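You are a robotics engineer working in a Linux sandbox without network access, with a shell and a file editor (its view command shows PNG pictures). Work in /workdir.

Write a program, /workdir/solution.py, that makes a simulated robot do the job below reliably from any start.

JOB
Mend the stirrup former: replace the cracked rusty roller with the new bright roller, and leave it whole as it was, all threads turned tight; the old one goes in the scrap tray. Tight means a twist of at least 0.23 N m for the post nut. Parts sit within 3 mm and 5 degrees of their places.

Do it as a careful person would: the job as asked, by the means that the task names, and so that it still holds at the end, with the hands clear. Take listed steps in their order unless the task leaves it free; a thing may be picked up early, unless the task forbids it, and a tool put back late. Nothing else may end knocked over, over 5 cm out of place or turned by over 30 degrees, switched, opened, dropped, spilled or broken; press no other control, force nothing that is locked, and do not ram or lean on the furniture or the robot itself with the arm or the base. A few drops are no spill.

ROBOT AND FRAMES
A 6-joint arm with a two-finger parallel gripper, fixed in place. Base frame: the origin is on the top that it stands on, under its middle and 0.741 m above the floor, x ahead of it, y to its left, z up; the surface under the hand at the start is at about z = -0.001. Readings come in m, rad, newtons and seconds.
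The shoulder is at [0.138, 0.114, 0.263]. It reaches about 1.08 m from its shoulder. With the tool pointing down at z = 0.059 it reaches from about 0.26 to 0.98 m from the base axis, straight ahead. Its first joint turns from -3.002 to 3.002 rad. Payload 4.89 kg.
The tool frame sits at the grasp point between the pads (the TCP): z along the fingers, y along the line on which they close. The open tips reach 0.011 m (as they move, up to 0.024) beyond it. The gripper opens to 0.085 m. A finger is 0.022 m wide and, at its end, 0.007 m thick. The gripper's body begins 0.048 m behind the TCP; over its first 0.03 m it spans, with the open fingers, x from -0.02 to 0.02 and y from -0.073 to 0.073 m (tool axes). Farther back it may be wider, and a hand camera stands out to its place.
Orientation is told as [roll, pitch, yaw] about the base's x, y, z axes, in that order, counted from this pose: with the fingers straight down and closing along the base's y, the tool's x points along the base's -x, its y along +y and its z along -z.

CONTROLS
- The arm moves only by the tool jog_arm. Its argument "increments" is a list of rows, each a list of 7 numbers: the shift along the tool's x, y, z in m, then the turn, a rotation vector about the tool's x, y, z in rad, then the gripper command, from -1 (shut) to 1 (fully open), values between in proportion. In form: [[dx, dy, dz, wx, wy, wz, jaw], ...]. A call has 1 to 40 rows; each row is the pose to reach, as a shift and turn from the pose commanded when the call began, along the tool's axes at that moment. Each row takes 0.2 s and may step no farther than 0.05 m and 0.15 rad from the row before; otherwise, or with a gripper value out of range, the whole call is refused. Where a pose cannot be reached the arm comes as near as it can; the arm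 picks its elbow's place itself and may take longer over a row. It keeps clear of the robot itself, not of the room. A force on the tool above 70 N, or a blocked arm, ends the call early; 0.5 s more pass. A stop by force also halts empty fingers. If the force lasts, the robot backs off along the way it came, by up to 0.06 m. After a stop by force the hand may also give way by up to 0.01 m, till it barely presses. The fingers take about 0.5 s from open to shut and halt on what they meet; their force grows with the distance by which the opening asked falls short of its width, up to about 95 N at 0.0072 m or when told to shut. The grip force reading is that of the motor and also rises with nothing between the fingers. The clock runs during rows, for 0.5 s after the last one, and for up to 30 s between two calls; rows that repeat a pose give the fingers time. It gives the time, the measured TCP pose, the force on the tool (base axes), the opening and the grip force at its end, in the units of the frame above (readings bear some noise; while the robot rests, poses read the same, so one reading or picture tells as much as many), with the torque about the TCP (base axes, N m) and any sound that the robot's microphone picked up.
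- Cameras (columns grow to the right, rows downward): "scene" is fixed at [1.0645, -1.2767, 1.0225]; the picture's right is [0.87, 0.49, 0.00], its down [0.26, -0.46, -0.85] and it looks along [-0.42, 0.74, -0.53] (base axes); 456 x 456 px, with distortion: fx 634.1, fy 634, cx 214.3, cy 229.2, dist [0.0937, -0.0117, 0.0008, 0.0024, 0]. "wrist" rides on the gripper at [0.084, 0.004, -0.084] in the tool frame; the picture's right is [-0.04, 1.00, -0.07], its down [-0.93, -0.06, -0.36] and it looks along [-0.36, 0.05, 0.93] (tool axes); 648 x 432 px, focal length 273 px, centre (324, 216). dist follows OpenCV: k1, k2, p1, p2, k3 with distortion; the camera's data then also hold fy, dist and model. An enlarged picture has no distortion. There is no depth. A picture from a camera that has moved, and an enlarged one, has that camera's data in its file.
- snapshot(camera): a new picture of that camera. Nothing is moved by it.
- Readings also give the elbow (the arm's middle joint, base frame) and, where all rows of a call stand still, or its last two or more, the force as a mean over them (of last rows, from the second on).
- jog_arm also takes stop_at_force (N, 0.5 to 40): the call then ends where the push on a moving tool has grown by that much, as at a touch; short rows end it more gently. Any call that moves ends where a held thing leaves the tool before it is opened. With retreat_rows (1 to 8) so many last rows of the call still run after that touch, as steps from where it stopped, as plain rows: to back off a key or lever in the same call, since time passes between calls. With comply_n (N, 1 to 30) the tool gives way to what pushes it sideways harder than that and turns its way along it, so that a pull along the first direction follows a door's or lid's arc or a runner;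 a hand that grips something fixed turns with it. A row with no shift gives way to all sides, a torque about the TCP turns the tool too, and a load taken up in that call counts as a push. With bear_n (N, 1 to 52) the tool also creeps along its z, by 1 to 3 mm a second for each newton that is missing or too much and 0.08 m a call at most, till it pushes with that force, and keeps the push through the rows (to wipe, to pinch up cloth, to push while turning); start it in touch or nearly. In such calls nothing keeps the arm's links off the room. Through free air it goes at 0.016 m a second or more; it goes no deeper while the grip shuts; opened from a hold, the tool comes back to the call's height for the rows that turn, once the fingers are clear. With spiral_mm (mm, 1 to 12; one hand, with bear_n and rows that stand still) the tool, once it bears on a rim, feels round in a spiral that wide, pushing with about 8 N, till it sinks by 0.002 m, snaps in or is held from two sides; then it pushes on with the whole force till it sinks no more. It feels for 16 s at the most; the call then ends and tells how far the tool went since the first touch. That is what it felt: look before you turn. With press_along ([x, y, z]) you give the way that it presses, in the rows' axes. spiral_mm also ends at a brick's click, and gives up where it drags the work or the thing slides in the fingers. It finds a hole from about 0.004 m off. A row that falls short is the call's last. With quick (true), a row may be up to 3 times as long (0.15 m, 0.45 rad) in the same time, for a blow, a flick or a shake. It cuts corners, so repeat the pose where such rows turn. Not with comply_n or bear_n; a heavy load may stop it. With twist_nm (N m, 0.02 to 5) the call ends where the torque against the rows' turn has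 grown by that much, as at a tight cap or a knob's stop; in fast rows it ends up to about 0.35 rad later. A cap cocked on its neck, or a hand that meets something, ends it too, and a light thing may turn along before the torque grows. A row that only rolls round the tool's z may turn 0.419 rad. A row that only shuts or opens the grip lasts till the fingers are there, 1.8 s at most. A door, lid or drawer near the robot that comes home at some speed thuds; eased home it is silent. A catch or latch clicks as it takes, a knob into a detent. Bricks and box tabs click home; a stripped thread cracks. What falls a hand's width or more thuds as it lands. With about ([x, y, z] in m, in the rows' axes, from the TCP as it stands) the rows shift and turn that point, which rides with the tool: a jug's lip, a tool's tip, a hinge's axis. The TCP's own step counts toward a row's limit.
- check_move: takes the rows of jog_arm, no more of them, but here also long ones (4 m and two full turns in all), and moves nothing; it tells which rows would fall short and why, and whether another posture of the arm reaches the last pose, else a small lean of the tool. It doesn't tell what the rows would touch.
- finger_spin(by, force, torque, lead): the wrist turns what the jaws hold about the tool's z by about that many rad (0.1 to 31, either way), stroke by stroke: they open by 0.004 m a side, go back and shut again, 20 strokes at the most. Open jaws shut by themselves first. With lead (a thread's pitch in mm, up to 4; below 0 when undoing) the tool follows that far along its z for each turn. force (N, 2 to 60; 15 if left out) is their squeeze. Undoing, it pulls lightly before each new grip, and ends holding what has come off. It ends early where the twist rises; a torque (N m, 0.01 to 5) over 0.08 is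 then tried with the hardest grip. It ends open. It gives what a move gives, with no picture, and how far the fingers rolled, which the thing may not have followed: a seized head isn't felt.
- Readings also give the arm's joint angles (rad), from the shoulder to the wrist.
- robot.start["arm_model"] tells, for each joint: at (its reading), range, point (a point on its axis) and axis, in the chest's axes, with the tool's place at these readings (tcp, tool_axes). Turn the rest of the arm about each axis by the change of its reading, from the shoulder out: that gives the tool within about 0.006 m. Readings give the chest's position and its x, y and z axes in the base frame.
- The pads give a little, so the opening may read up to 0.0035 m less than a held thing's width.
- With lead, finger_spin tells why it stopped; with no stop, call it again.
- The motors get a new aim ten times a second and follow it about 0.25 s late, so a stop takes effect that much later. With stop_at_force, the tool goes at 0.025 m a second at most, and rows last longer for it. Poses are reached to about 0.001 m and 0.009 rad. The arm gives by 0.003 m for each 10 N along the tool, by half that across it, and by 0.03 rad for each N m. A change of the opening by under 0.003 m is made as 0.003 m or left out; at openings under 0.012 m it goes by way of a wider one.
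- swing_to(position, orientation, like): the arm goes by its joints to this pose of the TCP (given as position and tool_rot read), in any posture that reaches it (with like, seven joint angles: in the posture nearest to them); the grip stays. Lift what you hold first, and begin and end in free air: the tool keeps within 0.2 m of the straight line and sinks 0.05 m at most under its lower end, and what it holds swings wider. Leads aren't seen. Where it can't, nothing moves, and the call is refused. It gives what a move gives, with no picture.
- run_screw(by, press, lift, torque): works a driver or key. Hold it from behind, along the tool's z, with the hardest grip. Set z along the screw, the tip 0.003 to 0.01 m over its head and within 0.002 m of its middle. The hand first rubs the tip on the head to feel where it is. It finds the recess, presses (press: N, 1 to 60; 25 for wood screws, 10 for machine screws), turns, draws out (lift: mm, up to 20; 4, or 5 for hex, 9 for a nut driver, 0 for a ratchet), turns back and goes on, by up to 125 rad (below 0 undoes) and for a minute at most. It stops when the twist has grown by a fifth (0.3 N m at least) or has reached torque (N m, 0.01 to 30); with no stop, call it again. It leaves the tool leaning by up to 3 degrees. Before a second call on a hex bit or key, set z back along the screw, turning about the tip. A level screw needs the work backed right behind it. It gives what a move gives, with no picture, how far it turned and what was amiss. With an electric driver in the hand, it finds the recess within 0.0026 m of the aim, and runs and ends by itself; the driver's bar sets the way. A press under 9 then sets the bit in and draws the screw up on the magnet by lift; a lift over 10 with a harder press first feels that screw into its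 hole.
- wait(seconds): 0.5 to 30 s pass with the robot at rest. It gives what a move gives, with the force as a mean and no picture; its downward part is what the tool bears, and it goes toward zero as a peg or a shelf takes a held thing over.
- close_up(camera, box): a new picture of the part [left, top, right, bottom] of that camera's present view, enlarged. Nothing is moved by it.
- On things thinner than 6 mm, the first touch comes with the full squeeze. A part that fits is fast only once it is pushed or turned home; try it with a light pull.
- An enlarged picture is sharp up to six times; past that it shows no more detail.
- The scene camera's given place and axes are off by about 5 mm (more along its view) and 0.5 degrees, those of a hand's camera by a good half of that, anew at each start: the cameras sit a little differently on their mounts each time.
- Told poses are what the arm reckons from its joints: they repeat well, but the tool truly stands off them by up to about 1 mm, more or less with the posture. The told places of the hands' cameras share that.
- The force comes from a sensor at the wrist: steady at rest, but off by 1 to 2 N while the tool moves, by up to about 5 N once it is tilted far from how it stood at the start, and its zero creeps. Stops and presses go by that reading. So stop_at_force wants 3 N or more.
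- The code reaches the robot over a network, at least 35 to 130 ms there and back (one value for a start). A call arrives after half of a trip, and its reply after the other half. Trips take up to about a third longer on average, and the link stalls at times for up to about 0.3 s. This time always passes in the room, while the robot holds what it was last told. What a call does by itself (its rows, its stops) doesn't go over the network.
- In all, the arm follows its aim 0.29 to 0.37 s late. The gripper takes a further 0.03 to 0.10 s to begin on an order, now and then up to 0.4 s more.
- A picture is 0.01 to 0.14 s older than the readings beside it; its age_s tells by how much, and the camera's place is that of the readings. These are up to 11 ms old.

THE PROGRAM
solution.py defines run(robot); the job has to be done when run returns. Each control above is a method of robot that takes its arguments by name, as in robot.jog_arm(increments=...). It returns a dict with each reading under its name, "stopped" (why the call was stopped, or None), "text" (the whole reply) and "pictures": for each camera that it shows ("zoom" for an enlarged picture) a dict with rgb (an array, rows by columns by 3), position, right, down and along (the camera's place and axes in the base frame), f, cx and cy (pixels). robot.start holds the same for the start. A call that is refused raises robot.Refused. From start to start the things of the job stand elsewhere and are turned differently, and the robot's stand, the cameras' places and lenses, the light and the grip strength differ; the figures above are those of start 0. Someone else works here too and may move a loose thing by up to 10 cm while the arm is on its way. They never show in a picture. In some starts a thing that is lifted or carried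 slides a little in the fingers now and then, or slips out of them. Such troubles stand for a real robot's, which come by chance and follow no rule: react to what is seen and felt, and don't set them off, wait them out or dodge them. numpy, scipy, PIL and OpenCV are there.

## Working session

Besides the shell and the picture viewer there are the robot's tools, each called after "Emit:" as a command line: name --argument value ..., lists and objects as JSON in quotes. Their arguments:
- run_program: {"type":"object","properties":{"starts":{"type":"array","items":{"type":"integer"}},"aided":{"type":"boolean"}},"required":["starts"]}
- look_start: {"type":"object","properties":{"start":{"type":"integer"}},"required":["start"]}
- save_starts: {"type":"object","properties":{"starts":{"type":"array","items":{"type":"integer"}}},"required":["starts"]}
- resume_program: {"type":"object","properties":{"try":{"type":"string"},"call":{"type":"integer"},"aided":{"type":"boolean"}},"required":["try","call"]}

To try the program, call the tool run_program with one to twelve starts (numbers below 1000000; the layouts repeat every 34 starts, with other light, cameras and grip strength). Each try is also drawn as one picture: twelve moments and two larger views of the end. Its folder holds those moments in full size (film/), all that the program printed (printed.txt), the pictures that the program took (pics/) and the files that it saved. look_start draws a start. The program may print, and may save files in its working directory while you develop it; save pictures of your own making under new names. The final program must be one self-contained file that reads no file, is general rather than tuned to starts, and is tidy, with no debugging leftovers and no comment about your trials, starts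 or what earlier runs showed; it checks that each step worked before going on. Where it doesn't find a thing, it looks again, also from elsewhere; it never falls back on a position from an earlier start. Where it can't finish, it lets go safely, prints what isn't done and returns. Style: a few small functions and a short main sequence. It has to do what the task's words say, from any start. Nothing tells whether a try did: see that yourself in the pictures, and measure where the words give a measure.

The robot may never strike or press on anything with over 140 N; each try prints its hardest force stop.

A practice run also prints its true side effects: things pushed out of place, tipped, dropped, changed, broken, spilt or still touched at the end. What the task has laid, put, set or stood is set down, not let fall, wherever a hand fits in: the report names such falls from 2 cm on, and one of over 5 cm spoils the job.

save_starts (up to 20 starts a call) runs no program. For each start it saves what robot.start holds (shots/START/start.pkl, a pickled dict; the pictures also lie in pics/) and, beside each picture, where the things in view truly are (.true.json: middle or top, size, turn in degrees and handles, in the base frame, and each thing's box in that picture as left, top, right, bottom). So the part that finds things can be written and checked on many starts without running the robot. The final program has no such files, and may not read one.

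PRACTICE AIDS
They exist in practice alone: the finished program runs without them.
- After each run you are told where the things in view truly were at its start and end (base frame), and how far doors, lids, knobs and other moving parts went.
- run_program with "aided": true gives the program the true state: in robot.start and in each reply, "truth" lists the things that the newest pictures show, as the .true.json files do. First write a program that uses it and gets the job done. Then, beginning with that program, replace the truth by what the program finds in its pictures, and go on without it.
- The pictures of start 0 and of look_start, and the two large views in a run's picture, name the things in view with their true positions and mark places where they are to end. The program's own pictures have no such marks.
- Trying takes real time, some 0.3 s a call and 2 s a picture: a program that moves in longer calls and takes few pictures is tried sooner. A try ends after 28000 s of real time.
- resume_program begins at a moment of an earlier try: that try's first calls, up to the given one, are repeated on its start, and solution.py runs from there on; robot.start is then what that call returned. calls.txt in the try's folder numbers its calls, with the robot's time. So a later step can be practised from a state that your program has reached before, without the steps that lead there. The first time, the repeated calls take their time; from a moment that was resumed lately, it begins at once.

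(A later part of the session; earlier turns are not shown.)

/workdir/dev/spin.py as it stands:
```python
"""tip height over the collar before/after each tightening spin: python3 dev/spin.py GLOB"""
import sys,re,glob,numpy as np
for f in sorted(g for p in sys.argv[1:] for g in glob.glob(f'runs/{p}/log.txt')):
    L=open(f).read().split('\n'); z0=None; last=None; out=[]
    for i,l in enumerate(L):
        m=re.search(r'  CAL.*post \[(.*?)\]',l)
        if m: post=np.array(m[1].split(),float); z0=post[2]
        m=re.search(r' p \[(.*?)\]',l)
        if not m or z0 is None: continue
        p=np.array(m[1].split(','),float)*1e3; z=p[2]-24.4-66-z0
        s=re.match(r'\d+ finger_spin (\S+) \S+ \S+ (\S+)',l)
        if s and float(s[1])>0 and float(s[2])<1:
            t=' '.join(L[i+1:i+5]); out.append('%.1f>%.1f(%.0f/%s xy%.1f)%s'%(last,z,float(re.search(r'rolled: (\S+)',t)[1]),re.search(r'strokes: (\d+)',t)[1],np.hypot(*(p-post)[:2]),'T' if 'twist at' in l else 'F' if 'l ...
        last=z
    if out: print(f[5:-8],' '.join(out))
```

```bash
cd /workdir && awk 'length>120' dev/main.py; wc -l dev/main.py; python3 dev/spin.py "046_*" | head -60; cat dev/f.sh
```

```text
929 dev/main.py
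046_start152 2.7>2.0(6/3 xy0.5) 3.1>3.0(6/3 xy0.5) 3.0>1.8(6/3 xy0.0) 2.9>1.6(5/4 xy0.4)T
046_start162 3.1>2.7(6/3 xy0.6) 2.7>1.8(6/3 xy0.2) 3.0>2.1(6/3 xy0.4) 3.1>1.0(5/4 xy0.4)T
046_start17 3.2>2.3(6/3 xy0.4) 3.3>2.8(6/3 xy0.6) 2.9>1.9(6/3 xy0.1) 2.9>1.5(5/4 xy0.3)T
046_start5 3.0>2.3(6/3 xy0.3) 2.3>1.7(6/3 xy0.7) 2.8>1.8(6/3 xy0.5) 3.5>2.9(5/4 xy1.1)T
#!/bin/bash
# dev/f.sh RUN PATTERN before after [nth]
n=$(grep -nE "$2" runs/$1/log.txt | sed -n "${5:-1}p" | cut -d: -f1); sed -n "$((n-$3)),$((n+$4))p" runs/$1/log.txt | grep -vE "close_up|GLIMPSE" | sed -E 's/ T \[[^]]*\]//; s/rows \[[^]]*, ([^],]*)\]/j\1/; s/; the commanded pose.*//' | cut -c1-${W:-230}
```

```bash
cd /workdir && sed -n 1,480p dev/main.py
```

```text
"""Mend the stirrup former: nut and collar off, old roller into the tray, new roller on, collar on, nut tight."""
from contextlib import suppress
from itertools import product

import cv2
import numpy as np
from scipy.optimize import least_squares
from scipy.spatial.transform import Rotation

X, Y, Z = np.eye(3)
DOWN = np.diag([-1.0, 1.0, -1.0])
SHOULDER = np.array([0.06, 0, 0])        # the arm's first axis
STAND = np.array([-0.1, 0, 0])           # the middle of the robot's stand
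NEAR = 0.29                              # nearer to the first axis the hand has to lean to get down to the bench
WRIST_RANGE = 2.93
LOW, HIGH = 0.122, 0.33                  # heights of the TCP over the bench: to carry, and to pass over everything
ROLLER_SEAT, COLLAR_SEAT, NUT_SEAT = 0.037, 0.060, 0.070    # heights of the parts' middles on the post
NUT_START = 0.0785                       # height of the nut's middle where its thread begins
JAW_HEIGHT = 0.0757                      # of the spanner's jaw on the nut, clear of the collar
TIGHT = 0.4                              # N m, well over the twist asked for
SEEN, SEEN_ASKEW = 0.26, 0.35            # least edge scores of a thing that is really there: level, or not
ASKEW = 0.12                             # rad; a smaller tilt is taken for an error of sight


class Setback(Exception):
    """A step did not work out."""


# ---------------------------------------------------------------- shapes

def turn(angle, axis=Z):
    """Rotation matrix (or a stack of them) about an axis."""
    return Rotation.from_rotvec(np.multiply.outer(angle, axis)).as_matrix()


def wrap(angle, period=2 * np.pi):
    return (angle + period / 2) % period - period / 2


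def heading(vector):
    return np.arctan2(vector[1], vector[0])


def flat_size(vectors):
    return np.hypot(vectors[..., 0], vectors[..., 1])


def tilt(axes):
    return np.arccos(min(1.0, abs(axes[2, 2])))


def levelled(axes):
    """The same turn about the upright without the tilt; what is upside down stays so."""
    return turn(heading(axes[:, 0])) @ turn(np.pi * (axes[2, 2] < 0), X)


def circle(radius, sides=36, at=(0, 0), phase=0.0):
    angle = phase + np.arange(sides) * 2 * np.pi / sides
    return np.c_[np.cos(angle), np.sin(angle)] * radius + at


def box(x0, x1, y0, y1):
    return np.array([[x0, y0], [x1, y0], [x1, y1], [x0, y1]])


def mirrored(half):
    return np.vstack([half, half[::-1] * [1, -1]])


def rim(outline, z, gap=1.0, facing=1, walled=False):
    """Edge samples along a closed outline: rows of point, tangent, two face normals and a smooth flag."""
    rows = []
    for a, b in zip(outline, np.roll(outline, -1, 0)):
        length = np.linalg.norm(b - a)
        along = np.r_[(b - a) / length, 0]
        wall = np.cross(along, Z) if walled else facing * Z
        count = max(1, round(length / gap))
        rows += [np.r_[a + (b - a) * (k + 0.5) / count, z, along, facing * Z, wall, 0] for k in range(count)]
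    return np.array(rows)


def rims(outline, z, gap=1.0, walled=False):
    """The same outline on the upper and the lower face."""
    return np.vstack([rim(outline, side * z, gap, side, walled) for side in (1, -1)])


def prism(outline, half, gap):
    """Edge samples of an upright prism; of a many-sided one's wall only the outline shows."""
    sides = np.roll(outline, -1, 0) - outline
    normals = np.c_[sides[:, 1], -sides[:, 0], np.zeros(len(sides))] / flat_size(sides)[:, None]
    count = round(2 * half / gap)
    upright = [np.r_[corner, half * ((2 * k + 1) / count - 1), Z, one, other, len(outline) > 8]
               for corner, one, other in zip(outline, np.roll(normals, 1, 0), normals) for k in range(count)]
    return np.vstack([rims(outline, half, gap, True), upright])


def sleeve(radius, half, bore, bevel):
    """Edge samples of a chamfered round part with a bevelled bore."""
    return np.vstack([prism(circle(radius), half - 0.001, 0.004), rims(circle(radius - 0.001), half),
                      rims(circle(bore + bevel, 18), half), rims(circle(bore, 18), half - bevel)])


FORMER = np.vstack([rim(box(-0.0844, 0.1246, -0.0746, 0.0746), 0.012, 0.008),       # plate, about the post's foot
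                    rim(box(0.0685, 0.1148, -0.0476, -0.0176), 0.012, 0.008),       # label
                    rim(box(0.0746, 0.115, 0.0315, 0.056), 0.044, 0.008),           # stop block
                    rim(box(-0.186, -0.058, -0.0135, 0.0135) @ turn(0.206)[:2, :2], 0.023, 0.008),   # lever
                    rim(circle(0.062), 0.0205),                                     # disc
                    rim(circle(0.013, 12, (-0.008, 0.045)), 0.046),                 # pin
                    rim(circle(0.018, 18), 0.065)])                                 # top of the stack
TRAY = np.vstack([prism(box(-0.069, 0.069, -0.054, 0.054), 0.017, 0.008),
                  rim(box(-0.066, 0.066, -0.051, 0.051), -0.013, 0.016)])
ROLLER = sleeve(0.023, 0.016, 0.0103, 0.0015)
COLLAR = sleeve(0.018, 0.006, 0.0053, 0.001)
NUT = np.vstack([prism(circle(0.0098, 6, phase=np.pi / 6), 0.004, 0.0015), rims(circle(0.005, 18), 0.004)])
JAW_SEAT, JAW_AXES = np.array([0.0833, 0.0032, 0]), turn(0.28)      # the open jaw, from where the spanner is held
PRONG = np.vstack([[[-0.0097, 0.0008], [-0.0055, 0.0086], [0.0126, 0.0087], [0.0118, 0.012]],
                   circle(0.0188, 20, (-0.0025, 0))[3:10]])
SHANK = np.array([[-0.088, 0.0082], [-0.008, 0.009], [0.042, 0.01], [0.062, 0.0125]])
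JAW = rims(mirrored(PRONG) @ JAW_AXES[:2, :2].T + JAW_SEAT[:2], 0.0032, 0.003)
SPANNER = np.vstack([JAW, rims(mirrored(SHANK), 0, 0.008), rims(circle(0.0133, 20, (-0.1011, 0)), 0.005),
                     rims(circle(0.0106, 6, (-0.1011, 0), np.pi / 6), 0.005, 0.004)])


def swivels(count, period=2 * np.pi, axes=np.eye(3)):
    return list(turn(np.arange(count) * period / count) @ axes)


LEANING = swivels(16, axes=turn(0.5, Y)) + swivels(16, axes=turn(1.0, Y)) + swivels(24, np.pi, turn(np.pi / 2, Y))


# ---------------------------------------------------------------- seeing

def edge_field(rgb, sigma):
    """Edges as a two-channel field: the doubled gradient angle, scaled by the local contrast."""
    image = cv2.GaussianBlur(np.sqrt(rgb.astype(np.float32) + 4), (0, 0), sigma)
    gx, gy = cv2.Sobel(image, -1, 1, 0), cv2.Sobel(image, -1, 0, 1)
    field = np.dstack([(gx * gx - gy * gy).sum(2), 2 * (gx * gy).sum(2)])
    size = np.sqrt(np.linalg.norm(field, axis=2)) + 1e-6
    peak = cv2.dilate(size, np.ones((5, 5), np.uint8))
    return field / (size * (peak + 2 * np.median(size) + 0.3))[..., None]


def edge_code(step):
    """What the edge field holds on an edge that runs along this step in the picture."""
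    du, dv = np.moveaxis(step, -1, 0)
    return np.stack([dv * dv - du * du, -2 * du * dv], -1) / (du * du + dv * dv + 1e-12)[..., None]


def sample(image, uv):
    return cv2.remap(image, uv.astype(np.float32), None, cv2.INTER_LINEAR)


def exposure(edges, eye):
    """How squarely each edge sample faces the eye (given in the shape's own frame), from 0 to 1."""
    sight = eye / np.linalg.norm(eye, axis=-1, keepdims=True)
    one, other = sight @ edges[:, 6:9].T, sight @ edges[:, 9:12].T
    return np.where(edges[:, 12] > 0, one * other < 0, np.clip(1.5 * np.maximum(one, other), 0, 1))


class View:
    """A picture with its colour cast and its camera, corrected by a shift and a turn in the camera's own axes."""

    def __init__(self, picture, mount=np.zeros(6), cast=0.0):
        self.picture, self.rgb, self.cast, self.fields = picture, picture["rgb"], cast, {}
        axes = np.array([picture[key] for key in ("right", "down", "along")])
        self.eye = picture["position"] + mount[:3] @ axes
        self.axes = Rotation.from_rotvec(mount[3:]).as_matrix() @ axes

    def local(self, points):
        return (points - self.eye) @ self.axes.T

    def project(self, points):
        pic, local = self.picture, self.local(points)
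        xy = np.clip(local[..., :2] / np.maximum(local[..., 2:], 1e-3), -2, 2)
        if "dist" in pic:
            r2 = np.minimum((xy * xy).sum(-1, keepdims=True), 1.0)
            xy = xy * (1 + r2 * (pic["dist"][0] + r2 * pic["dist"][1]))
        return xy * [pic["f"], pic.get("fy", pic["f"])] + [pic["cx"] - 0.5, pic["cy"] - 0.5]

    def pixel_size(self, point):
        return max(self.local(point)[2], 0.02) / self.picture["f"]

    def from_above(self, middle, half, cell):
        """The level plane through middle as a map: its image, where it is in view, and its points."""
        steps = np.arange(-round(half / cell), round(half / cell) + 1) * cell
        points = middle + steps[None, :, None] * X + steps[:, None, None] * Y
        uv, last = self.project(points), np.array(self.rgb.shape[1::-1]) - 1
        smooth = cv2.GaussianBlur(self.rgb, (0, 0), max(0.3, 0.4 * cell / self.pixel_size(middle)))
        return sample(smooth, np.clip(uv, 0, last)), ((uv > 0) & (uv < last)).all(-1), points

    def field(self, blur):
        if blur not in self.fields:
            self.fields[blur] = cv2.GaussianBlur(self.field(0), (0, 0), blur) if blur else edge_field(self.rgb, 1.2)
        return self.fields[blur]

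    def match(self, edges, places, axes, blur=0):
        """How well a shape's edges lie on the picture's, for each of many poses."""
        shown = exposure(edges, np.einsum("nji,nj->ni", axes, self.eye - places))
        edges, shown = edges[shown.any(0)], shown[:, shown.any(0)]
        points = places[:, None] + edges[:, :3] @ axes.transpose(0, 2, 1)
        uv = self.project(points)
        code = edge_code(self.project(points + 1e-4 * edges[:, 3:6] @ axes.transpose(0, 2, 1)) - uv)
        return ((sample(self.field(blur), uv) * code).sum(-1) * shown).sum(1) / np.maximum(shown.sum(1), 1)

    def warmth(self, points):
        """How much redder than blue the picture is at these points."""
        red, _, blue = np.median(sample(self.rgb, self.project(points)[None])[0], 0) + 1
        return (red - blue) / (red + blue) - self.cast


def propose(view, edges, stances, middle, half, cell):
    """Slide a shape, in each of its stances, over a level square about middle: the three likeliest poses."""
    rise = np.median(edges[exposure(edges, view.eye - middle) > 0, 2]) * Z
    plane = middle + rise
    image, inside, points = view.from_above(plane, half + np.abs(edges[:, :3]).max(), cell)
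    field = cv2.GaussianBlur(edge_field(image, 0.7), (0, 0), 0.7) * inside[..., None]

    def cast(spots):
        sight = spots - view.eye
        return (view.eye + sight * (plane[2] - view.eye[2]) / sight[:, 2:] - plane)[:, :2] / cell

    maps = []
    for axes in stances:
        weights = exposure(edges, (view.eye - middle) @ axes)
        shown, weights = edges[weights > 0], weights[weights > 0, None] / weights.sum()
        spots = middle + shown[:, :3] @ axes.T
        cells = np.round(cast(spots)).astype(int)
        reach = np.abs(cells).max()
        kernel = np.zeros((2 * reach + 1, 2 * reach + 1, 2), np.float32)
        code = edge_code(cast(spots + 1e-4 * shown[:, 3:6] @ axes.T) - cast(spots))
        np.add.at(kernel, (cells[:, 1] + reach, cells[:, 0] + reach), code * weights)
        maps.append(sum(cv2.filter2D(field[..., k], -1, kernel[..., k], borderType=cv2.BORDER_CONSTANT)
                        for k in (0, 1)))
    scores, stance = np.max(maps, 0), np.argmax(maps, 0)
    scores[np.abs(points - plane).max(-1) > half] = -1
    poses = []
    for _ in range(3):
        best = np.unravel_index(scores.argmax(), scores.shape)
        poses.append((points[best] - rise, stances[stance[best]]))
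        scores[flat_size(points - points[best]) < 6 * cell] = -1
    return poses


def fit(views, edges, place, axes, slack, level=False):
    """Improve a pose that is about slack (m) off, from coarse to fine. Gives place, axes and score."""
    random = np.random.default_rng(0)
    sight = (place - views[0].eye) / np.linalg.norm(place - views[0].eye)
    scale = slack * np.diag([1, 1, 1, *np.array([not level, not level, 1]) * 1.5 / np.abs(edges[:, :3]).max()])
    scale[:3, :3] += 2 * slack * np.outer(sight, sight)
    mean, spread = np.zeros(6), np.eye(6)

    def poses(amounts):
        steps = amounts @ scale
        return place + steps[:, :3], Rotation.from_rotvec(steps[:, 3:]).as_matrix() @ axes

    for width in slack * np.array([0.6, 0.25, 0.1, 0]):
        blurs = [round(width / view.pixel_size(place), 1) for view in views]
        for _ in range(4):
            amounts = mean + random.standard_normal((150, 6)) @ np.linalg.cholesky(spread).T
            scores = sum(view.match(edges, *poses(amounts), blur * (blur > 0.6)) for view, blur in zip(views, blurs))
            best = amounts[np.argsort(-scores)[:20]]
            spread = 0.35 * spread + 0.65 * (best - mean).T @ (best - mean) / len(best)
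            mean = best.mean(0)
    places, turned = poses(mean[None])
    play = np.array(list(product(np.linspace(-0.001, 0.001, 15), repeat=2)))     # views disagree by about so much
    return places[0], turned[0], min(view.match(edges, places + play @ view.axes[:2], turned).max() for view in views)


def likeliest(fits):
    return max(fits, key=lambda found: found[2])


def convincing(axes, score):
    return score > (SEEN_ASKEW if tilt(axes) > 2 * ASKEW else SEEN)


class Thing:
    """Something on the bench: its shape, the ways it may lie, its colour and, once seen, its pose."""

    def __init__(self, name, edges, stances=(), warmth=(-1, 1), width=0.0, bite=0.003):
        self.name, self.edges, self.warmth = name, edges, warmth
        self.stances = stances                      # groups of turns to try, each with whether it is exactly level
        self.width, self.bite = width, bite         # between the fingers; how far their tips reach below its middle
        self.radius, self.half = flat_size(edges).max(), edges[:, 2].max()
        self.place, self.axes = None, np.eye(3)

    def points(self, place, axes):
        return place + self.edges[:, :3] @ axes.T

    def encloses(self, points, place, axes):
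        """Whether any of the points would lie well inside the thing in this pose."""
        local, extent = (points - place) @ axes, np.abs(self.edges[:, :3]).max(0)
        return ((np.abs(local) < extent - 0.003).all(1) & (flat_size(local) < self.radius - 0.003)).any()

    def face(self, place, axes):
        """Points on the upper face of a round part."""
        return place + np.c_[circle(0.74 * self.radius), np.full(36, np.copysign(self.half, axes[2, 2]))] @ axes.T

    def glimpse(self, view, middles, half):
        """The poses about these middles in which a picture seems to show the thing, the likeliest first."""
        cell, found = np.clip(self.radius / 12, 0.0008, 0.003), []
        for (stances, level), middle in product(self.stances, middles):
            for guess in propose(view, self.edges, stances, middle, half, cell):
                place, axes, score = fit([view], self.edges, *guess, cell, level)
                if convincing(axes, score) and self.warmth[0] < view.warmth(self.face(place, axes)) < self.warmth[1]:
                    found.append((score + 0.06 * level, place, axes))
        poses = []
        for _, place, axes in sorted(found, key=lambda item: -item[0]):
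            if all(flat_size(place - other) > 0.03 for other, _ in poses):
                poses.append((place, axes))
        return poses


def redness(view):
    """A map of the reachable bench by how red it looks, and its points."""
    image, inside, points = view.from_above(np.zeros(3), 0.8, 0.005)
    red, green, blue = np.moveaxis(image + 8.0, -1, 0)
    scores = cv2.GaussianBlur(np.log(np.maximum(red / np.maximum(green, blue), 1)) ** 2 * inside, (0, 0), 14)
    return np.where((np.abs(flat_size(points) - 0.53) < 0.25) & (points[..., 0] > 0), scores, -1), points


def solve_mount(views, places):
    """The correction of the hand camera under which all views see one thing in the same place."""
    def errors(guess):
        rows = [guess[:3] / 0.003, guess[3:6] / 0.005]
        for view, place in zip(views, places):
            seen, meant = view.local(place), View(view.picture, guess[:6]).local(guess[6:])
            rows.append((seen - meant * [seen[2] / meant[2], seen[2] / meant[2], 1]) / [0.0001, 0.0001, 0.002])
        return np.concatenate(rows)

    solved = least_squares(errors, np.r_[np.zeros(6), places[-1]], x_scale=0.001).x
    return solved[:6], solved[6:]


# ---------------------------------------------------------------- moving

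def tool_axes(yaw, pitch):
    return turn(yaw) @ turn(pitch, Y) @ DOWN


def tip_reach(opening):
    """How far the fingertips stand beyond the TCP at this opening."""
    return np.sqrt(0.0575 ** 2 - (opening / 2 - 0.0055) ** 2) - 0.033


def easy_yaw(place):
    """The yaw at which the last joint is in the middle of its range."""
    return heading(place - SHOULDER) - np.arcsin(0.136 / max(flat_size(place - SHOULDER), 0.2))


def reachable_yaw(yaw, place):
    """The nearest yaw that the last joint's range allows at a place."""
    return easy_yaw(place) + np.clip(wrap(yaw - easy_yaw(place)), -WRIST_RANGE, WRIST_RANGE)


def jaw_angle(axes):
    """From the hand's yaw to the way that a held spanner's jaw points, by the face that is up."""
    return np.pi + np.copysign(heading(JAW_AXES[:, 0]), axes[2, 2])


def clearance(points, tips, axes, opening):
    """The least gap between the points and a hand whose fingertips stand about tips."""
    x, y, back = ((tips - points) @ axes).T
    gaps = np.maximum(np.abs(x) - np.interp(back, [0.03, 0.055, 0.08, 0.085], [0.011, 0.02, 0.03, 0.11]),
                      np.abs(y) - opening / 2 - np.interp(back, [0, 0.02, 0.055], [0.007, 0.013, 0.045]))
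    return gaps[back > 0].min(initial=1.0)


class Hand:
    """The gripper with its camera. A pose is a place, a yaw and a pitch in the base frame."""

    def __init__(self, robot):
        self.robot, self.opening = robot, 0.085
        self.mount, self.cast = np.zeros(6), 0.0    # the camera's corrections
        self.load, self.hold = None, None           # the thing held, and its pose in the tool's frame
        self.note(robot.start)
        self.first = View(robot.start["pictures"]["wrist"]), self.at, self.axes

    def note(self, reply, aim=None):
        """Take in a reply, keeping to the pose aimed at if it was reached. Tells why the call stopped."""
        joints, angles, reason = reply["joint angles"], reply["tool_rot"], reply["stopped"] or ""
        self.at, self.width = np.array(reply["position"]), reply["width"]
        self.axes = Rotation.from_euler("xyz", angles).as_matrix() @ DOWN
        yaw = joints[0] - joints[-1]
        self.pose = np.r_[self.at, yaw + wrap(angles[2] - yaw), angles[1]]
        if aim is not None and not reason and np.linalg.norm(aim[:3] - self.at) < 0.002:
            self.pose = 0.8 * aim + 0.2 * self.pose
        if self.load and ("left the tool" in reason or self.width < self.load.width - 0.005):
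            lost, self.load = self.load, None
            lost.place = np.r_[self.at[:2], lost.place[2]]
            raise Setback(f"the {lost.name} slipped out of the fingers")
        return reason

    def follow(self, poses, **options):
        """Go through the poses, a row each. Tells why it stopped early, if it did."""
        jaw = float(np.clip(self.opening / 0.0425 - 1, -1, 1))
        for first in range(0, len(poses), 40):
            part, axes = poses[first:first + 40], tool_axes(*self.pose[3:])
            leap = part[0] - self.pose
            if np.linalg.norm(leap[:3]) > 0.049 or np.linalg.norm(leap[3:]) > 0.149:
                return "the way is out of reach"
            turns = Rotation.from_matrix([axes.T @ tool_axes(*pose[3:]) for pose in part]).as_rotvec()
            rows = np.c_[(np.array(part) - self.pose)[:, :3] @ axes, turns, np.full(len(part), jaw)].tolist()
            reason = self.note(self.robot.jog_arm(increments=rows, **options), part[-1])
            if reason:
                return reason
        return ""

    def line(self, place, yaw, pitch, step):
        """Poses on the straight way to this one; a yaw or pitch of None is kept as it is."""
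        yaw = self.pose[3] if yaw is None else reachable_yaw(yaw, place)
        way = np.r_[place, yaw, self.pose[4] if pitch is None else pitch] - self.pose
        count = int(max(np.linalg.norm(way[:3]) / step, np.linalg.norm(way[3:]) / 0.13)) + 1
        return [self.pose + way * (k + 1) / count for k in range(count)]

    def move(self, place, yaw=None, pitch=None, step=0.04):
        reason = self.follow(self.line(place, yaw, pitch, step))
        if reason:
            raise Setback(f"the arm was stopped: {reason}")

    def feel(self, place, step=0.001, force=5):
        """Creep toward a place; true if something was touched on the way."""
        return bool(self.follow(self.line(place, None, None, step), stop_at_force=force))

    def orbit(self, middle, angle, **options):
        """Turn slowly about an upright axis through middle. Tells why it stopped early, if it did."""
        return self.follow([np.r_[middle + turn(part) @ (self.pose[:3] - middle), self.pose[3] + part, self.pose[4]]
                            for part in np.linspace(0, angle, 21)[1:]], **options)

    def grip(self, opening):
        self.opening = opening
        self.follow([self.pose])

    def held(self):
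        """The place and axes of the thing in the hand."""
        return self.pose[:3] + self.axes @ self.hold[0], self.axes @ self.hold[1]

    def righting_pitch(self):
        """The pitch at which the thing in the hand is as upright as it gets."""
        x, _, z = self.hold[1][:, 2]
        return np.clip(wrap(np.arctan2(x, -z) - 0.45, np.pi) + 0.45, -0.45, 0.85)

    def let_go(self):
        if self.load:
            self.load.place, self.load.axes = self.held()
        self.load = None
        self.grip(self.width + 0.014)

    def look(self, points, margin):
        """A picture from the hand, enlarged to these points and a margin around them."""
        view, at, axes = self.first
        points = at + (np.atleast_2d(points) - self.at) @ self.axes @ axes.T
        uv, size = view.project(points), np.array(view.rgb.shape[1::-1])
        span = np.ptp(uv, axis=0) + 2 * margin / view.pixel_size(points[0])
        reach = size * np.clip((span / size).max() / 2, 1 / 12, 1 / 2)
        middle = np.clip((uv.min(0) + uv.max(0)) / 2, reach, size - reach)
        reply = self.robot.close_up(camera="wrist", box=np.r_[middle - reach, middle + reach].astype(int).tolist())
        return View(reply["pictures"]["zoom"], self.mount, self.cast)


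# ---------------------------------------------------------------- the job

class Job:
    """The things on the bench and the steps that handle them."""

    def __init__(self, robot):
        self.robot, self.hand = robot, Hand(robot)
        upright, upset = ([np.eye(3)], True), (LEANING, False)
        either_face = [(swivels(72, axes=turn(flip, X)), False) for flip in (0, np.pi)]
        self.former = Thing("former", FORMER)
        self.tray = Thing("scrap tray", TRAY, [(swivels(36, np.pi), True)], (-1, 0.25))
        self.spanner = Thing("spanner", SPANNER, either_face, (-1, 1), 0.019, 0.01)
        self.old = Thing("rusty roller", ROLLER, [upright, upset], (0.14, 1), 0.046)
        self.new = Thing("bright roller", ROLLER, [upright, upset], (-1, 0.2), 0.046)
        self.collar = Thing("collar", COLLAR, [upright, upset], (0.25, 1), 0.036)
        self.nut = Thing("nut", NUT, [(swivels(6, np.pi / 3), True), upset], (-1, 0.3), 0.017, 0.002)
        self.post, self.front = np.zeros(3), 0.0    # the post's foot; the yaw that puts the camera at the front
        self.spots, self.spanner_rest = [], None    # places to put parts down; the pose the spanner was found in
        self.bumps = np.zeros((0, 3))               # where the hand met something that was not seen
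```

```bash
cd /workdir && sed -n 480,960p dev/main.py
```

```text
    def bench(self, x, y):
        """A point on the bench, given along and across the former from the post's foot."""
        return self.post + turn(self.front - np.pi / 2) @ [x, y, 0]

    def behind(self, points):
        """How far points lie beyond the post, on the side where the leaflet stands."""
        return (points - self.post) @ turn(self.front)[:, 0]

    def over(self, place, height):
        return np.r_[place[:2], self.post[2] + height]

    def travel(self, place, height=LOW, yaw=None, pitch=0.0):
        """Go straight up, across and straight down to a height over a place."""
        hand, goal = self.hand, self.over(place, height)
        level = max(hand.pose[2], goal[2], self.post[2] + LOW)
        if level > hand.pose[2] + 0.003:
            hand.move(np.r_[hand.pose[:2], level], step=0.012 if hand.load else 0.03)
        hand.move(np.r_[goal[:2], level], yaw, pitch, 0.03 if hand.load else 0.04)
        if level > goal[2] + 0.001:
            hand.move(goal)

    def hover(self, place, height):
        """Go to look at a place, from as nearly above it as the arm reaches."""
        out = place - SHOULDER
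        self.travel(SHOULDER + out * np.clip(flat_size(out), 0.265, 0.84) / flat_size(out), height, self.front)

    def obstacles(self, but):
        things = self.former, self.tray, self.spanner, self.old, self.new, self.collar, self.nut
        return np.vstack([self.bumps, *[thing.points(thing.place, thing.axes) for thing in things
                                        if thing is not but and thing.place is not None]])

    def persist(self, step, tries=6):
        """Do a step, each time beginning with an empty hand, until it works out."""
        for left in reversed(range(tries)):
            try:
                self.empty_hand()
                return step()
            except Setback as setback:
                print(f"Setback: {setback}.")
                if not left:
                    raise

    # ------------------------------------------------------------ finding

    def find_former(self):
        """Look down on the reddest places of the scene, one after another, until the former is among them."""
        self.travel(self.hand.pose, HIGH)
        scores, points = redness(View(self.robot.snapshot(camera="scene")["pictures"]["scene"]))
        while scores.max() >= 0:
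            spot = points[np.unravel_index(scores.argmax(), scores.shape)]
            scores[flat_size(points - spot) < 0.2] = -1
            self.front = easy_yaw(spot)
            self.hover(spot, HIGH)
            view = self.hand.look(spot, 0.4)
            place, axes, score = likeliest(fit([view], FORMER, *guess, 0.004, True)
                                           for guess in propose(view, FORMER, swivels(72), spot, 0.2, 0.003))
            if score > 0.4:
                self.former.place, self.former.axes = place, axes
                self.post, self.front = place, heading(axes[:, 0]) + np.pi / 2
                return
        raise Setback("the former was not found")

    def calibrate(self):
        """Correct the camera by views of the collar from all round; the nut gives plain grey and the post's axis."""
        hand, outside = self.hand, COLLAR[flat_size(COLLAR) > 0.01]
        views, places, place = [], [], self.over(self.post, COLLAR_SEAT)
        hand.mount = np.zeros(6)
        for height, swing in (0.22, 0), (0.135, -2), (0.135, 0), (0.135, 2):
            self.travel(self.post, height, easy_yaw(self.post) + swing)
            views.append(hand.look(place, 0.04))
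            guess = propose(views[-1], outside, [np.eye(3)], place, 0.02, 0.001)[0]
            place, _, score = fit(views[-1:], outside, *guess, 0.0015, True)
            if score < SEEN:
                raise Setback("the collar was not seen on the post")
            places.append(place)
        hand.mount, self.collar.place = solve_mount(views, places)
        views = [View(view.picture, hand.mount) for view in views[1:]]
        guess = propose(views[0], NUT, swivels(6, np.pi / 3), self.collar.place + 0.01 * Z, 0.004, 0.0005)[0]
        self.nut.place, self.nut.axes, score = fit(views, NUT, *guess, 0.0006, True)
        if score < SEEN:
            raise Setback("the nut was not seen on the post")
        hand.cast = np.median([view.warmth(self.nut.face(self.nut.place, self.nut.axes)) for view in views])
        self.post = np.r_[self.nut.place[:2], self.collar.place[2] - COLLAR_SEAT]
        self.gauge_height(views[0].axes @ Z)

    def gauge_height(self, camera_up):
        """Touch the collar on both sides of the nut, and shift all that was seen to the height felt."""
        hand = self.hand
        hand.opening = 0.026
        reach = COLLAR_SEAT + self.collar.half + tip_reach(hand.opening)
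        self.travel(self.post, reach + 0.02, self.choose_grasp(self.nut, self.nut.place, self.nut.axes, 0)[0])
        if not hand.feel(self.over(self.post, reach - 0.018)):
            raise Setback("the collar was not felt")
        error = hand.at[2] + 0.0003 - reach - self.post[2]
        hand.mount[:3] += error * camera_up
        for place in self.post, self.nut.place, self.collar.place:
            place[2] += error
        self.former.place, self.old.place = self.post, self.over(self.post, ROLLER_SEAT)

    def possible(self, thing, place, axes):
        """Whether a thing can lie so: not in the air, and not where a piece of the former looks like it tipped over."""
        if tilt(axes) > ASKEW and thing.encloses(self.former.points(self.post, self.former.axes), place, axes):
            return False
        return -0.008 < place[2] - thing.half - self.post[2] < (0.085 if flat_size(place - self.post) < 0.125 else 0.03)

    def examine(self, thing, place, axes, height=LOW):
        """Measure a thing from two sides, near where it is thought to be. Gives its pose, or None."""
        aside = self.bench(0.05 + 0.35 * height, 0) - self.post
        self.hover(place + np.copysign(1, aside @ place) * aside, min(HIGH, height + 0.07))
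        views = [self.hand.look(thing.points(place, axes), 0.03)]
        for seen, axes in thing.glimpse(views[0], [place], 0.025)[:1]:
            self.hover(seen, min(HIGH, height + 0.5 * thing.radius * (thing.radius > 0.05)))
            views.append(self.hand.look(thing.points(seen, axes), 0.015))
            sight = seen - views[0].eye
            at_expected_height = seen + sight * (place[2] - seen[2]) / sight[2]
            place, axes, score = likeliest([fit(views, thing.edges, seen, axes, 0.0015, True),
                                            fit(views, thing.edges, seen, axes, 0.0015),
                                            fit(views, thing.edges, at_expected_height, axes, thing.radius / 25)])
            if convincing(axes, score) and self.possible(thing, place, axes):
                return place, axes if tilt(axes) > ASKEW else levelled(axes)
        return None

    def scan(self, thing, spot):
        """Look for a thing on one piece of the bench, from high up and then closely. Gives its pose, or None."""
        self.hover(spot, HIGH)
        view = self.hand.look(spot, 0.1 + 0.6 * thing.radius)
        levels = [0.007] if thing.radius > 0.05 else [0, 0.025, 0.055]
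        for guess in thing.glimpse(view, [spot + (level + thing.half) * Z for level in levels], 0.1)[:2]:
            if (rough := self.examine(thing, *guess, HIGH - 0.02)) and (pose := self.examine(thing, *rough)):
                return pose
        return None

    def search(self, thing, expected):
        """Look over the bench piece by piece, outward from where the thing is expected. Gives its pose."""
        spots = [self.over(expected, 0) + 0.17 * np.array([x, y, 0]) for x in range(-2, 3) for y in range(-2, 3)]
        for spot in sorted(spots, key=lambda spot: flat_size(spot - expected)):
            if flat_size(spot - STAND) > 0.3 and flat_size(spot - self.bench(0.1, -0.05)) < 0.42:
                with suppress(Setback):
                    if pose := self.scan(thing, spot):
                        return pose
        raise Setback(f"the {thing.name} was not found")

    def locate(self, thing):
        """Measure a thing where it was last; search for it if it is not there or has not been seen yet."""
        if thing.place is None:
            pose = self.search(thing, self.bench(0.25, 0.06 if thing is self.spanner else -0.08))
        else:
            pose = self.examine(thing, thing.place, thing.axes) or self.search(thing, thing.place)
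        thing.place, thing.axes = pose

    def survey(self):
        """Find the loose things, and rate the bench in front of the former as a place to put parts."""
        self.locate(self.tray)
        self.locate(self.new)
        middle = self.bench(0.05, -0.15)
        self.hover(middle, HIGH)
        image, inside, points = self.hand.look(middle, 0.4).from_above(middle, 0.25, 0.004)
        grey = cv2.GaussianBlur(np.log(image + 20.0), (0, 0), 1)
        marks = np.hypot(cv2.Sobel(grey, -1, 1, 0), cv2.Sobel(grey, -1, 0, 1)).max(2) + ~inside
        clutter = cv2.dilate(marks, cv2.getStructuringElement(cv2.MORPH_ELLIPSE, (21, 21)))
        usable = (self.behind(points) < -0.03) & (np.abs(flat_size(points - SHOULDER) - 0.6) < 0.19)
        cost = flat_size(points - self.post) + 0.3 * np.maximum(clutter - 0.3, 0)
        self.spots = points[usable][np.argsort(cost[usable])]

    def free_spot(self, part):
        """Where the part's middle would be on the best empty piece of bench."""
        outlines, middles = self.obstacles(part), np.array([self.bench(0.02, 0), self.tray.place])
        for spot in self.spots:
            if flat_size(outlines - spot).min() > 0.05 and flat_size(middles - spot).min() > 0.1:
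                return spot + part.half * Z
        raise Setback("there is no free place on the bench")

    # ------------------------------------------------------------ handling

    def fitting_yaw(self, thing, axes):
        """A yaw at which the fingers fit on a thing, and the angle after which that repeats."""
        if thing is self.spanner:
            return heading(-axes[:, 0]), 2 * np.pi
        if tilt(axes) > ASKEW:
            return heading(axes[:, 2]), np.pi
        return (heading(axes[:, 1]), np.pi / 3) if thing is self.nut else (self.front, np.pi / 18)

    def choose_grasp(self, thing, place, axes, pitch):
        """The yaw and the place of the TCP that suit a thing in this pose and keep the hand clear."""
        best, period = self.fitting_yaw(thing, axes)
        points = self.obstacles(thing)
        points = points[flat_size(points - place) > thing.width / 2 + 0.001]

        def merit(yaw, tips):
            gap = clearance(points, tips, tool_axes(yaw, pitch), thing.width + 0.014)
            misfit = 0.3 * flat_size(tips - place) + 0.05 * wrap(yaw - best, period) ** 2
            ease = 0.04 * pitch * np.cos(yaw - heading(place - SHOULDER)) - 0.002 * abs(wrap(yaw - self.front))
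            return min(4 * gap - 0.009, gap, 0.008) - misfit + ease

        shifts = np.array([0, 1, -1]) * min(thing.radius / 4, 0.015)
        options = [(yaw, place - thing.bite * Z + turn(yaw) @ X * shift) for shift in shifts
                   for yaw in reachable_yaw(best + np.arange(36) * np.pi / 18, place)]
        yaw, tips = max(options, key=lambda option: merit(*option))
        return yaw, tips - tip_reach(thing.width) * tool_axes(yaw, pitch)[:, 2]

    def straddle(self, thing, pitch=0.0):
        """Bring the open fingers down on both sides of a thing."""
        hand = self.hand
        yaw, place = self.choose_grasp(thing, thing.place, thing.axes, pitch)
        hand.opening = thing.width + 0.014
        self.travel(place, LOW, yaw, pitch)
        if not hand.feel(place + (thing.half + 0.012) * Z, 0.005):
            hand.feel(place, 0.002)
        if np.linalg.norm(hand.at - place) > max(0.0025, thing.bite - 0.004):
            sides = np.outer([-1, 1], hand.axes[:, 1]) * (hand.opening / 2 + 0.004)
            self.bumps = np.vstack([self.bumps, hand.at + sides - (tip_reach(hand.opening) - 0.002) * Z])
            raise Setback(f"the fingers did not get down beside the {thing.name}")

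    def clasp(self, thing):
        """Shut the fingers on a thing; open ones touch it gently first."""
        if self.hand.opening > 0:
            self.hand.grip(thing.width - 0.001)
        self.hand.grip(0)
        if not -0.003 < self.hand.width - thing.width < 0.004:
            raise Setback(f"the {thing.name} was not gripped")

    def take(self, thing):
        """Grip a thing that has just been measured, leaning the hand where the arm needs that."""
        hand = self.hand
        if thing is self.nut and flat_size(thing.place - self.post) < 0.003:
            self.unscrew()
        else:
            places = [thing.place] if thing in (self.nut, self.spanner) else [thing.place, self.post]
            lack = max(NEAR - flat_size(place - SHOULDER) for place in places)
            self.straddle(thing, 0.09 + 3 * lack if lack > 0 else 0)
        self.clasp(thing)
        best, period = self.fitting_yaw(thing, thing.axes)
        thing.axes = turn(wrap(hand.pose[3] - best, period)) @ thing.axes      # the fingers swing it into line
        hand.load, hand.hold = thing, ((thing.place - hand.at) @ hand.axes * [1, 0, 1], hand.axes.T @ thing.axes)

    def check_hold(self):
        """Look at the part in the hand: it has to be square, and may have slid a little along the fingers."""
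        hand, part = self.hand, self.hand.load
        meant, axes = hand.held()
        view = hand.look(part.points(meant, axes), 0.012)
        place, axes, score = fit([view], part.edges, meant, axes, 0.001)
        seen, expected = (place - view.eye) @ hand.axes, (meant - view.eye) @ hand.axes
        slide = seen[2] * expected[0] / seen[0] - expected[2]
        hand.hold = hand.hold[0] + slide * Z, hand.hold[1]
        if score < SEEN or abs(slide) > 0.004 or tilt(axes) > 0.04 + 0.001 / part.radius:
            raise Setback(f"the {part.name} is not square in the fingers")

    def put(self, place, axes=np.eye(3)):
        """Carry the thing in the hand to a place, as upright as it gets, and lower it until it rests there."""
        hand, thing, threading = self.hand, self.hand.load, flat_size(place - self.post) < 0.001
        pitch = hand.righting_pitch()
        if threading and abs(pitch) > (0.03 if thing is self.nut else 0.4):
            raise Setback(f"the {thing.name} has to be gripped anew")
        self.travel(place, LOW, self.choose_grasp(thing, place, axes, pitch)[0], pitch)
        if threading:
            self.check_hold()
        middle, axes = hand.held()
        goal = hand.pose[:3] + place - middle + (np.abs(thing.points(0, axes)[:, 2]).max() - thing.half) * Z
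        hand.move(self.over(goal, LOW))
        if not hand.feel(goal + 0.006 * Z, 0.002 if threading else 0.004):
            hand.feel(goal - 0.006 * Z)
        if threading and (thing is self.nut or hand.at[2] > goal[2] + 0.002):
            hand.follow([hand.pose] * 3, bear_n=10, spiral_mm=4)
        if hand.at[2] > goal[2] + (0.003 if threading else 0.008):
            self.bumps = self.bumps if threading else np.vstack([self.bumps, hand.held()[0]])
            raise Setback(f"the {thing.name} did not get down to its place")

    def empty_hand(self):
        """Put down what is still held, the spanner on its rest, and open the fingers."""
        hand = self.hand
        if hand.load:
            self.put(*(self.spanner_rest if hand.load is self.spanner else [self.free_spot(hand.load)]))
        if hand.opening == 0:
            hand.let_go()

    def bring(self, thing, place, within, axes=np.eye(3)):
        """Move a thing to a place, unless it is there already, and see that it is."""
        def in_place():
            self.locate(thing)
            return (flat_size(thing.place - place) < within and abs(thing.place[2] - place[2]) < 0.002 + within / 4
                    and (thing is not self.spanner or thing.axes[:, 0] @ axes[:, 0] > 0.97))

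        if not in_place():
            self.take(thing)
            self.put(place, axes)
            self.hand.let_go()
            if not in_place():
                raise Setback(f"the {thing.name} is not in its place")

    # ------------------------------------------------------------ the nut

    def twist_nut(self, angle, limit):
        """Turn the nut a little with the hardest grip; true if it followed all the way."""
        hand = self.hand
        self.straddle(self.nut)
        self.clasp(self.nut)
        across_flats = hand.width
        return not hand.orbit(hand.pose[:3], angle, twist_nm=limit) and hand.width < across_flats + 0.001

    def spin(self, by, lead):
        """Run the nut along its thread between the fingers. Tells why that stopped, if it did."""
        reply = self.robot.finger_spin(by=by, force=25, torque=TIGHT, lead=lead)
        self.hand.opening = 0
        return self.hand.note(reply)

    def run_down(self):
        """Spin the nut down until it resists. It draws the hand toward the collar, so that is lifted for each turn."""
        hand, place = self.hand, self.over(self.post, NUT_SEAT - 0.001 + tip_reach(self.nut.width))
        for _ in range(10):
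            hand.grip(self.nut.width + 0.009)
            hand.move(place)
            if self.spin(2 * np.pi, 0.05):
                return

    def unscrew(self):
        """Spin the nut off its thread; it is then still between the fingers."""
        hand = self.hand
        if self.nut.place[2] > self.post[2] + NUT_SEAT + 0.004:
            self.straddle(self.nut)
            self.spin(np.pi, 1.5)                   # at the thread's very end it does not turn backward
        elif not self.twist_nut(0.5, 2.0):
            raise Setback("the nut is too tight for the fingers")
        while "come off" not in (reason := self.spin(-31, -1.5)):
            if reason or hand.at[2] - tip_reach(self.nut.width) > self.post[2] + NUT_START + 0.003:
                raise Setback("the nut did not come off")
        self.nut.place, self.nut.axes = hand.at - (tip_reach(self.nut.width) - self.nut.bite) * Z, np.eye(3)

    def aim_jaw(self, goal, way):
        """Look where the held spanner's open jaw is, and bring it to a place: level, and pointing this way."""
        hand = self.hand
        grip, axes = hand.held()
        view = hand.look(grip + axes @ JAW_SEAT, 0.03)
        place, axes, score = likeliest(fit([view], JAW, grip + rise * Z, levelled(axes) @ turn(flip, X), 0.002, True)
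                                       for flip, rise in product((0, np.pi), (0, 0.006, -0.006)))
        seat = (place + axes @ JAW_SEAT - hand.at) @ hand.axes
        out, _, down = seat - hand.hold[0] * Z
        yaw, pitch = hand.pose[3] + wrap(way - jaw_angle(axes) - hand.pose[3]), np.arctan2(down, out)
        if score < SEEN or abs(pitch) > 2 * ASKEW:
            raise Setback("the spanner is not square in the fingers")
        hand.move(goal - tool_axes(yaw, pitch) @ seat, yaw, pitch, 0.01)

    def use_spanner(self):
        """Slide the open jaw onto the nut, turn it by a twelfth of a turn and draw it off again."""
        hand, swing, back = self.hand, 0.55, 0.036
        self.locate(self.spanner)
        self.spanner_rest = self.spanner_rest or (self.spanner.place, self.spanner.axes)
        self.take(self.spanner)
        crank = jaw_angle(self.spanner.axes)

        def awkwardness(way):
            grips = [self.post + turn(way - crank + angle) @ X * 0.1 for angle in (0, swing)]
            return max(max(self.behind(grip), NEAR - flat_size(grip - SHOULDER),
                           abs(wrap(heading(grip - self.post) - easy_yaw(grip))) - 2.6) for grip in grips)

        way = min(heading(self.nut.axes[:, 1]) + np.arange(6) * np.pi / 3, key=awkwardness)
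        forward = turn(way) @ X
        self.travel(self.post - back * forward + turn(way - crank) @ JAW_SEAT, LOW, way - crank)
        for rise in 0.012, 0:
            self.aim_jaw(self.over(self.post - back * forward, JAW_HEIGHT + rise), way)
        seated = hand.pose[:3] + back * forward
        if hand.feel(seated, force=10) and (seated - hand.at) @ forward > 0.004:
            hand.follow([hand.pose] * 3, bear_n=10, spiral_mm=3, press_along=(forward @ hand.axes).tolist())
        engaged, yaw = abs((seated - hand.at) @ forward) < 0.004, hand.pose[3]
        if engaged:
            hand.orbit(self.post, swing, stop_at_force=35)
        hand.move(hand.pose[:3] - back * turn(hand.pose[3] - yaw) @ forward, step=0.005)
        if not engaged:
            raise Setback("the spanner did not go onto the nut")

    # ------------------------------------------------------------ the steps

    def loosen_nut(self):
        """Start the nut with the fingers or, if it is too tight for them, with the spanner."""
        for _ in range(2):
            self.locate(self.nut)
            loose = self.twist_nut(0.5, 2.0)
            self.hand.let_go()
            if loose:
                return
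            self.locate(self.nut)
            try:
                self.use_spanner()
            finally:
                with suppress(Setback):
                    self.persist(self.stow_spanner, 3)
        raise Setback("the nut is still tight")

    def stow_spanner(self):
        if self.spanner_rest:
            self.bring(self.spanner, self.spanner_rest[0], 0.03, self.spanner_rest[1])

    def park(self, part):
        self.bring(part, self.free_spot(part), 0.02)

    def scrap(self):
        self.locate(self.tray)
        self.bring(self.old, self.over(self.tray.place, 0.004 + self.old.half), 0.03)
        self.locate(self.tray)
        if flat_size(self.old.place - self.tray.place) > 0.04:
            raise Setback("the tray has been moved")

    def fit_on(self, part, seat):
        self.bring(part, self.over(self.post, seat), 0.002)

    def screw_on(self):
        """Start the nut on its thread, run it down, and see that it is home and holds the twist."""
        nut, home = self.nut, self.over(self.post, NUT_SEAT)
        self.locate(nut)
        self.take(nut)
        self.put(self.over(self.post, NUT_START))
        self.hand.load, nut.place = None, self.over(self.post, NUT_START)
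        self.spin(4 * np.pi, 1.5)
        for _ in range(4):
            self.hand.let_go()
            self.locate(nut)
            if flat_size(nut.place - home) > 0.002 or tilt(nut.axes) > ASKEW:
                break
            seated, nut.place = nut.place[2] < home[2] + 0.002, home
            if not self.twist_nut(-0.5, TIGHT):
                if seated:
                    return
                break
            self.run_down()
        raise Setback("the nut did not go home")


def run(robot):
    job = Job(robot)
    steps = [("find the former", job.find_former),
             ("measure the post", job.calibrate),
             ("find the tray and the new roller", job.survey),
             ("loosen the nut", job.loosen_nut),
             ("take off the nut", lambda: job.park(job.nut)),
             ("take off the collar", lambda: job.park(job.collar)),
             ("put the old roller in the tray", job.scrap),
             ("fit the new roller", lambda: job.fit_on(job.new, ROLLER_SEAT)),
             ("fit the collar", lambda: job.fit_on(job.collar, COLLAR_SEAT)),
             ("screw the nut on tight", job.screw_on),
             ("see that the old roller is still in the tray", job.scrap),
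             ("see that the spanner is on its rest", job.stow_spanner)]
    try:
        while steps:
            job.persist(steps[0][1])
            steps.pop(0)
        print("The former is mended.")
    except (Setback, robot.Refused) as reason:
        print(f"Gave up ({reason}). Not done: {'; '.join(name for name, _ in steps)}.")
    with suppress(Setback, robot.Refused):
        job.persist(lambda: job.travel(job.hand.pose, HIGH))
```

```bash
cd /workdir && cat runs/046_start162/printed.txt | head -30; dev/f.sh 046_start162 "not gripped" 16 6
```

```text
Setback: the nut was not gripped.
The former is mended.
STATE 271
> screw_on
272 jog_arm 3 j0.1718 -> t 567.2 p [0.4056, -0.0643, 0.1874] r [-0.003, -0.005, 0.747] F [0.1, -0.2, -0.1] w 0.0496 g 0.0 
273 jog_arm 7 j0.1718 -> t 569.3 p [0.4636, -0.3049, 0.1867] r [0.004, 0.002, 0.757] F [0.4, 0.1, -0.1] w 0.0496 g 0.1 
275 jog_arm 3 j0.1718 -> t 571.0 p [0.3999, -0.2393, 0.187] r [-0.002, 0.003, 0.757] F [0.2, 0.1, -0.1] w 0.0496 g 0.1 
276 jog_arm 2 j0.1718 -> t 572.1 p [0.4, -0.2385, 0.1173] r [0.002, 0.004, 0.758] F [-0.5, -0.1, -0.1] w 0.0496 g 0.1 
  EXAMINE nut low True score 0.54 err [ 1.08  0.39 -1.93] tilt 2.9 (true 0)
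> straddle nut
278 jog_arm 2 j-0.2706 -> t 573.5 p [0.3998, -0.2376, 0.1172] r [0.0, 0.003, 0.525] F [0.7, -0.3, -0.4] w 0.0307 g 0.0 
279 jog_arm 17 j-0.2706 5 -> t 577.6 p [0.4, -0.2379, 0.0356] r [0.0, 0.003, 0.527] F [0.1, -0.5, 0.5] w 0.0307 g 1.0 
280 jog_arm 9 j-0.2706 5 -> t 580.1 p [0.401, -0.2377, 0.0191] r [0.0, 0.003, 0.527] F [-0.3, 0.0, 0.3] w 0.0307 g 0.2 
281 jog_arm 1 j-0.6235 -> t 581.2 p [0.4008, -0.2376, 0.0191] r [-0.002, -0.005, 0.527] F [0.1, -0.6, 0.4] w 0.0157 g 0.0 
282 jog_arm 1 j-1.0 -> t 582.3 p [0.4008, -0.2376, 0.019] r [-0.002, -0.005, 0.527] F [0.1, -0.4, 0.1] w 0.0 g 68.6 
PRINT Setback: the nut was not gripped.
283 jog_arm 1 j-0.6706 -> t 583.6 p [0.4008, -0.2376, 0.019] r [-0.002, -0.005, 0.527] F [0.2, -0.4, 0.4] w 0.0141 g 0.0 
> screw_on
284 jog_arm 6 j-0.6706 -> t 585.6 p [0.4008, -0.2371, 0.1876] r [-0.003, -0.005, 0.527] F [0.2, -0.5, -0.4] w 0.0141 g 0.1 
285 jog_arm 3 j-0.6706 -> t 586.9 p [0.4638, -0.3056, 0.1875] r [0.005, 0.003, 0.75] F [0.6, -0.5, -0.8] w 0.0141 g 0.1 
```

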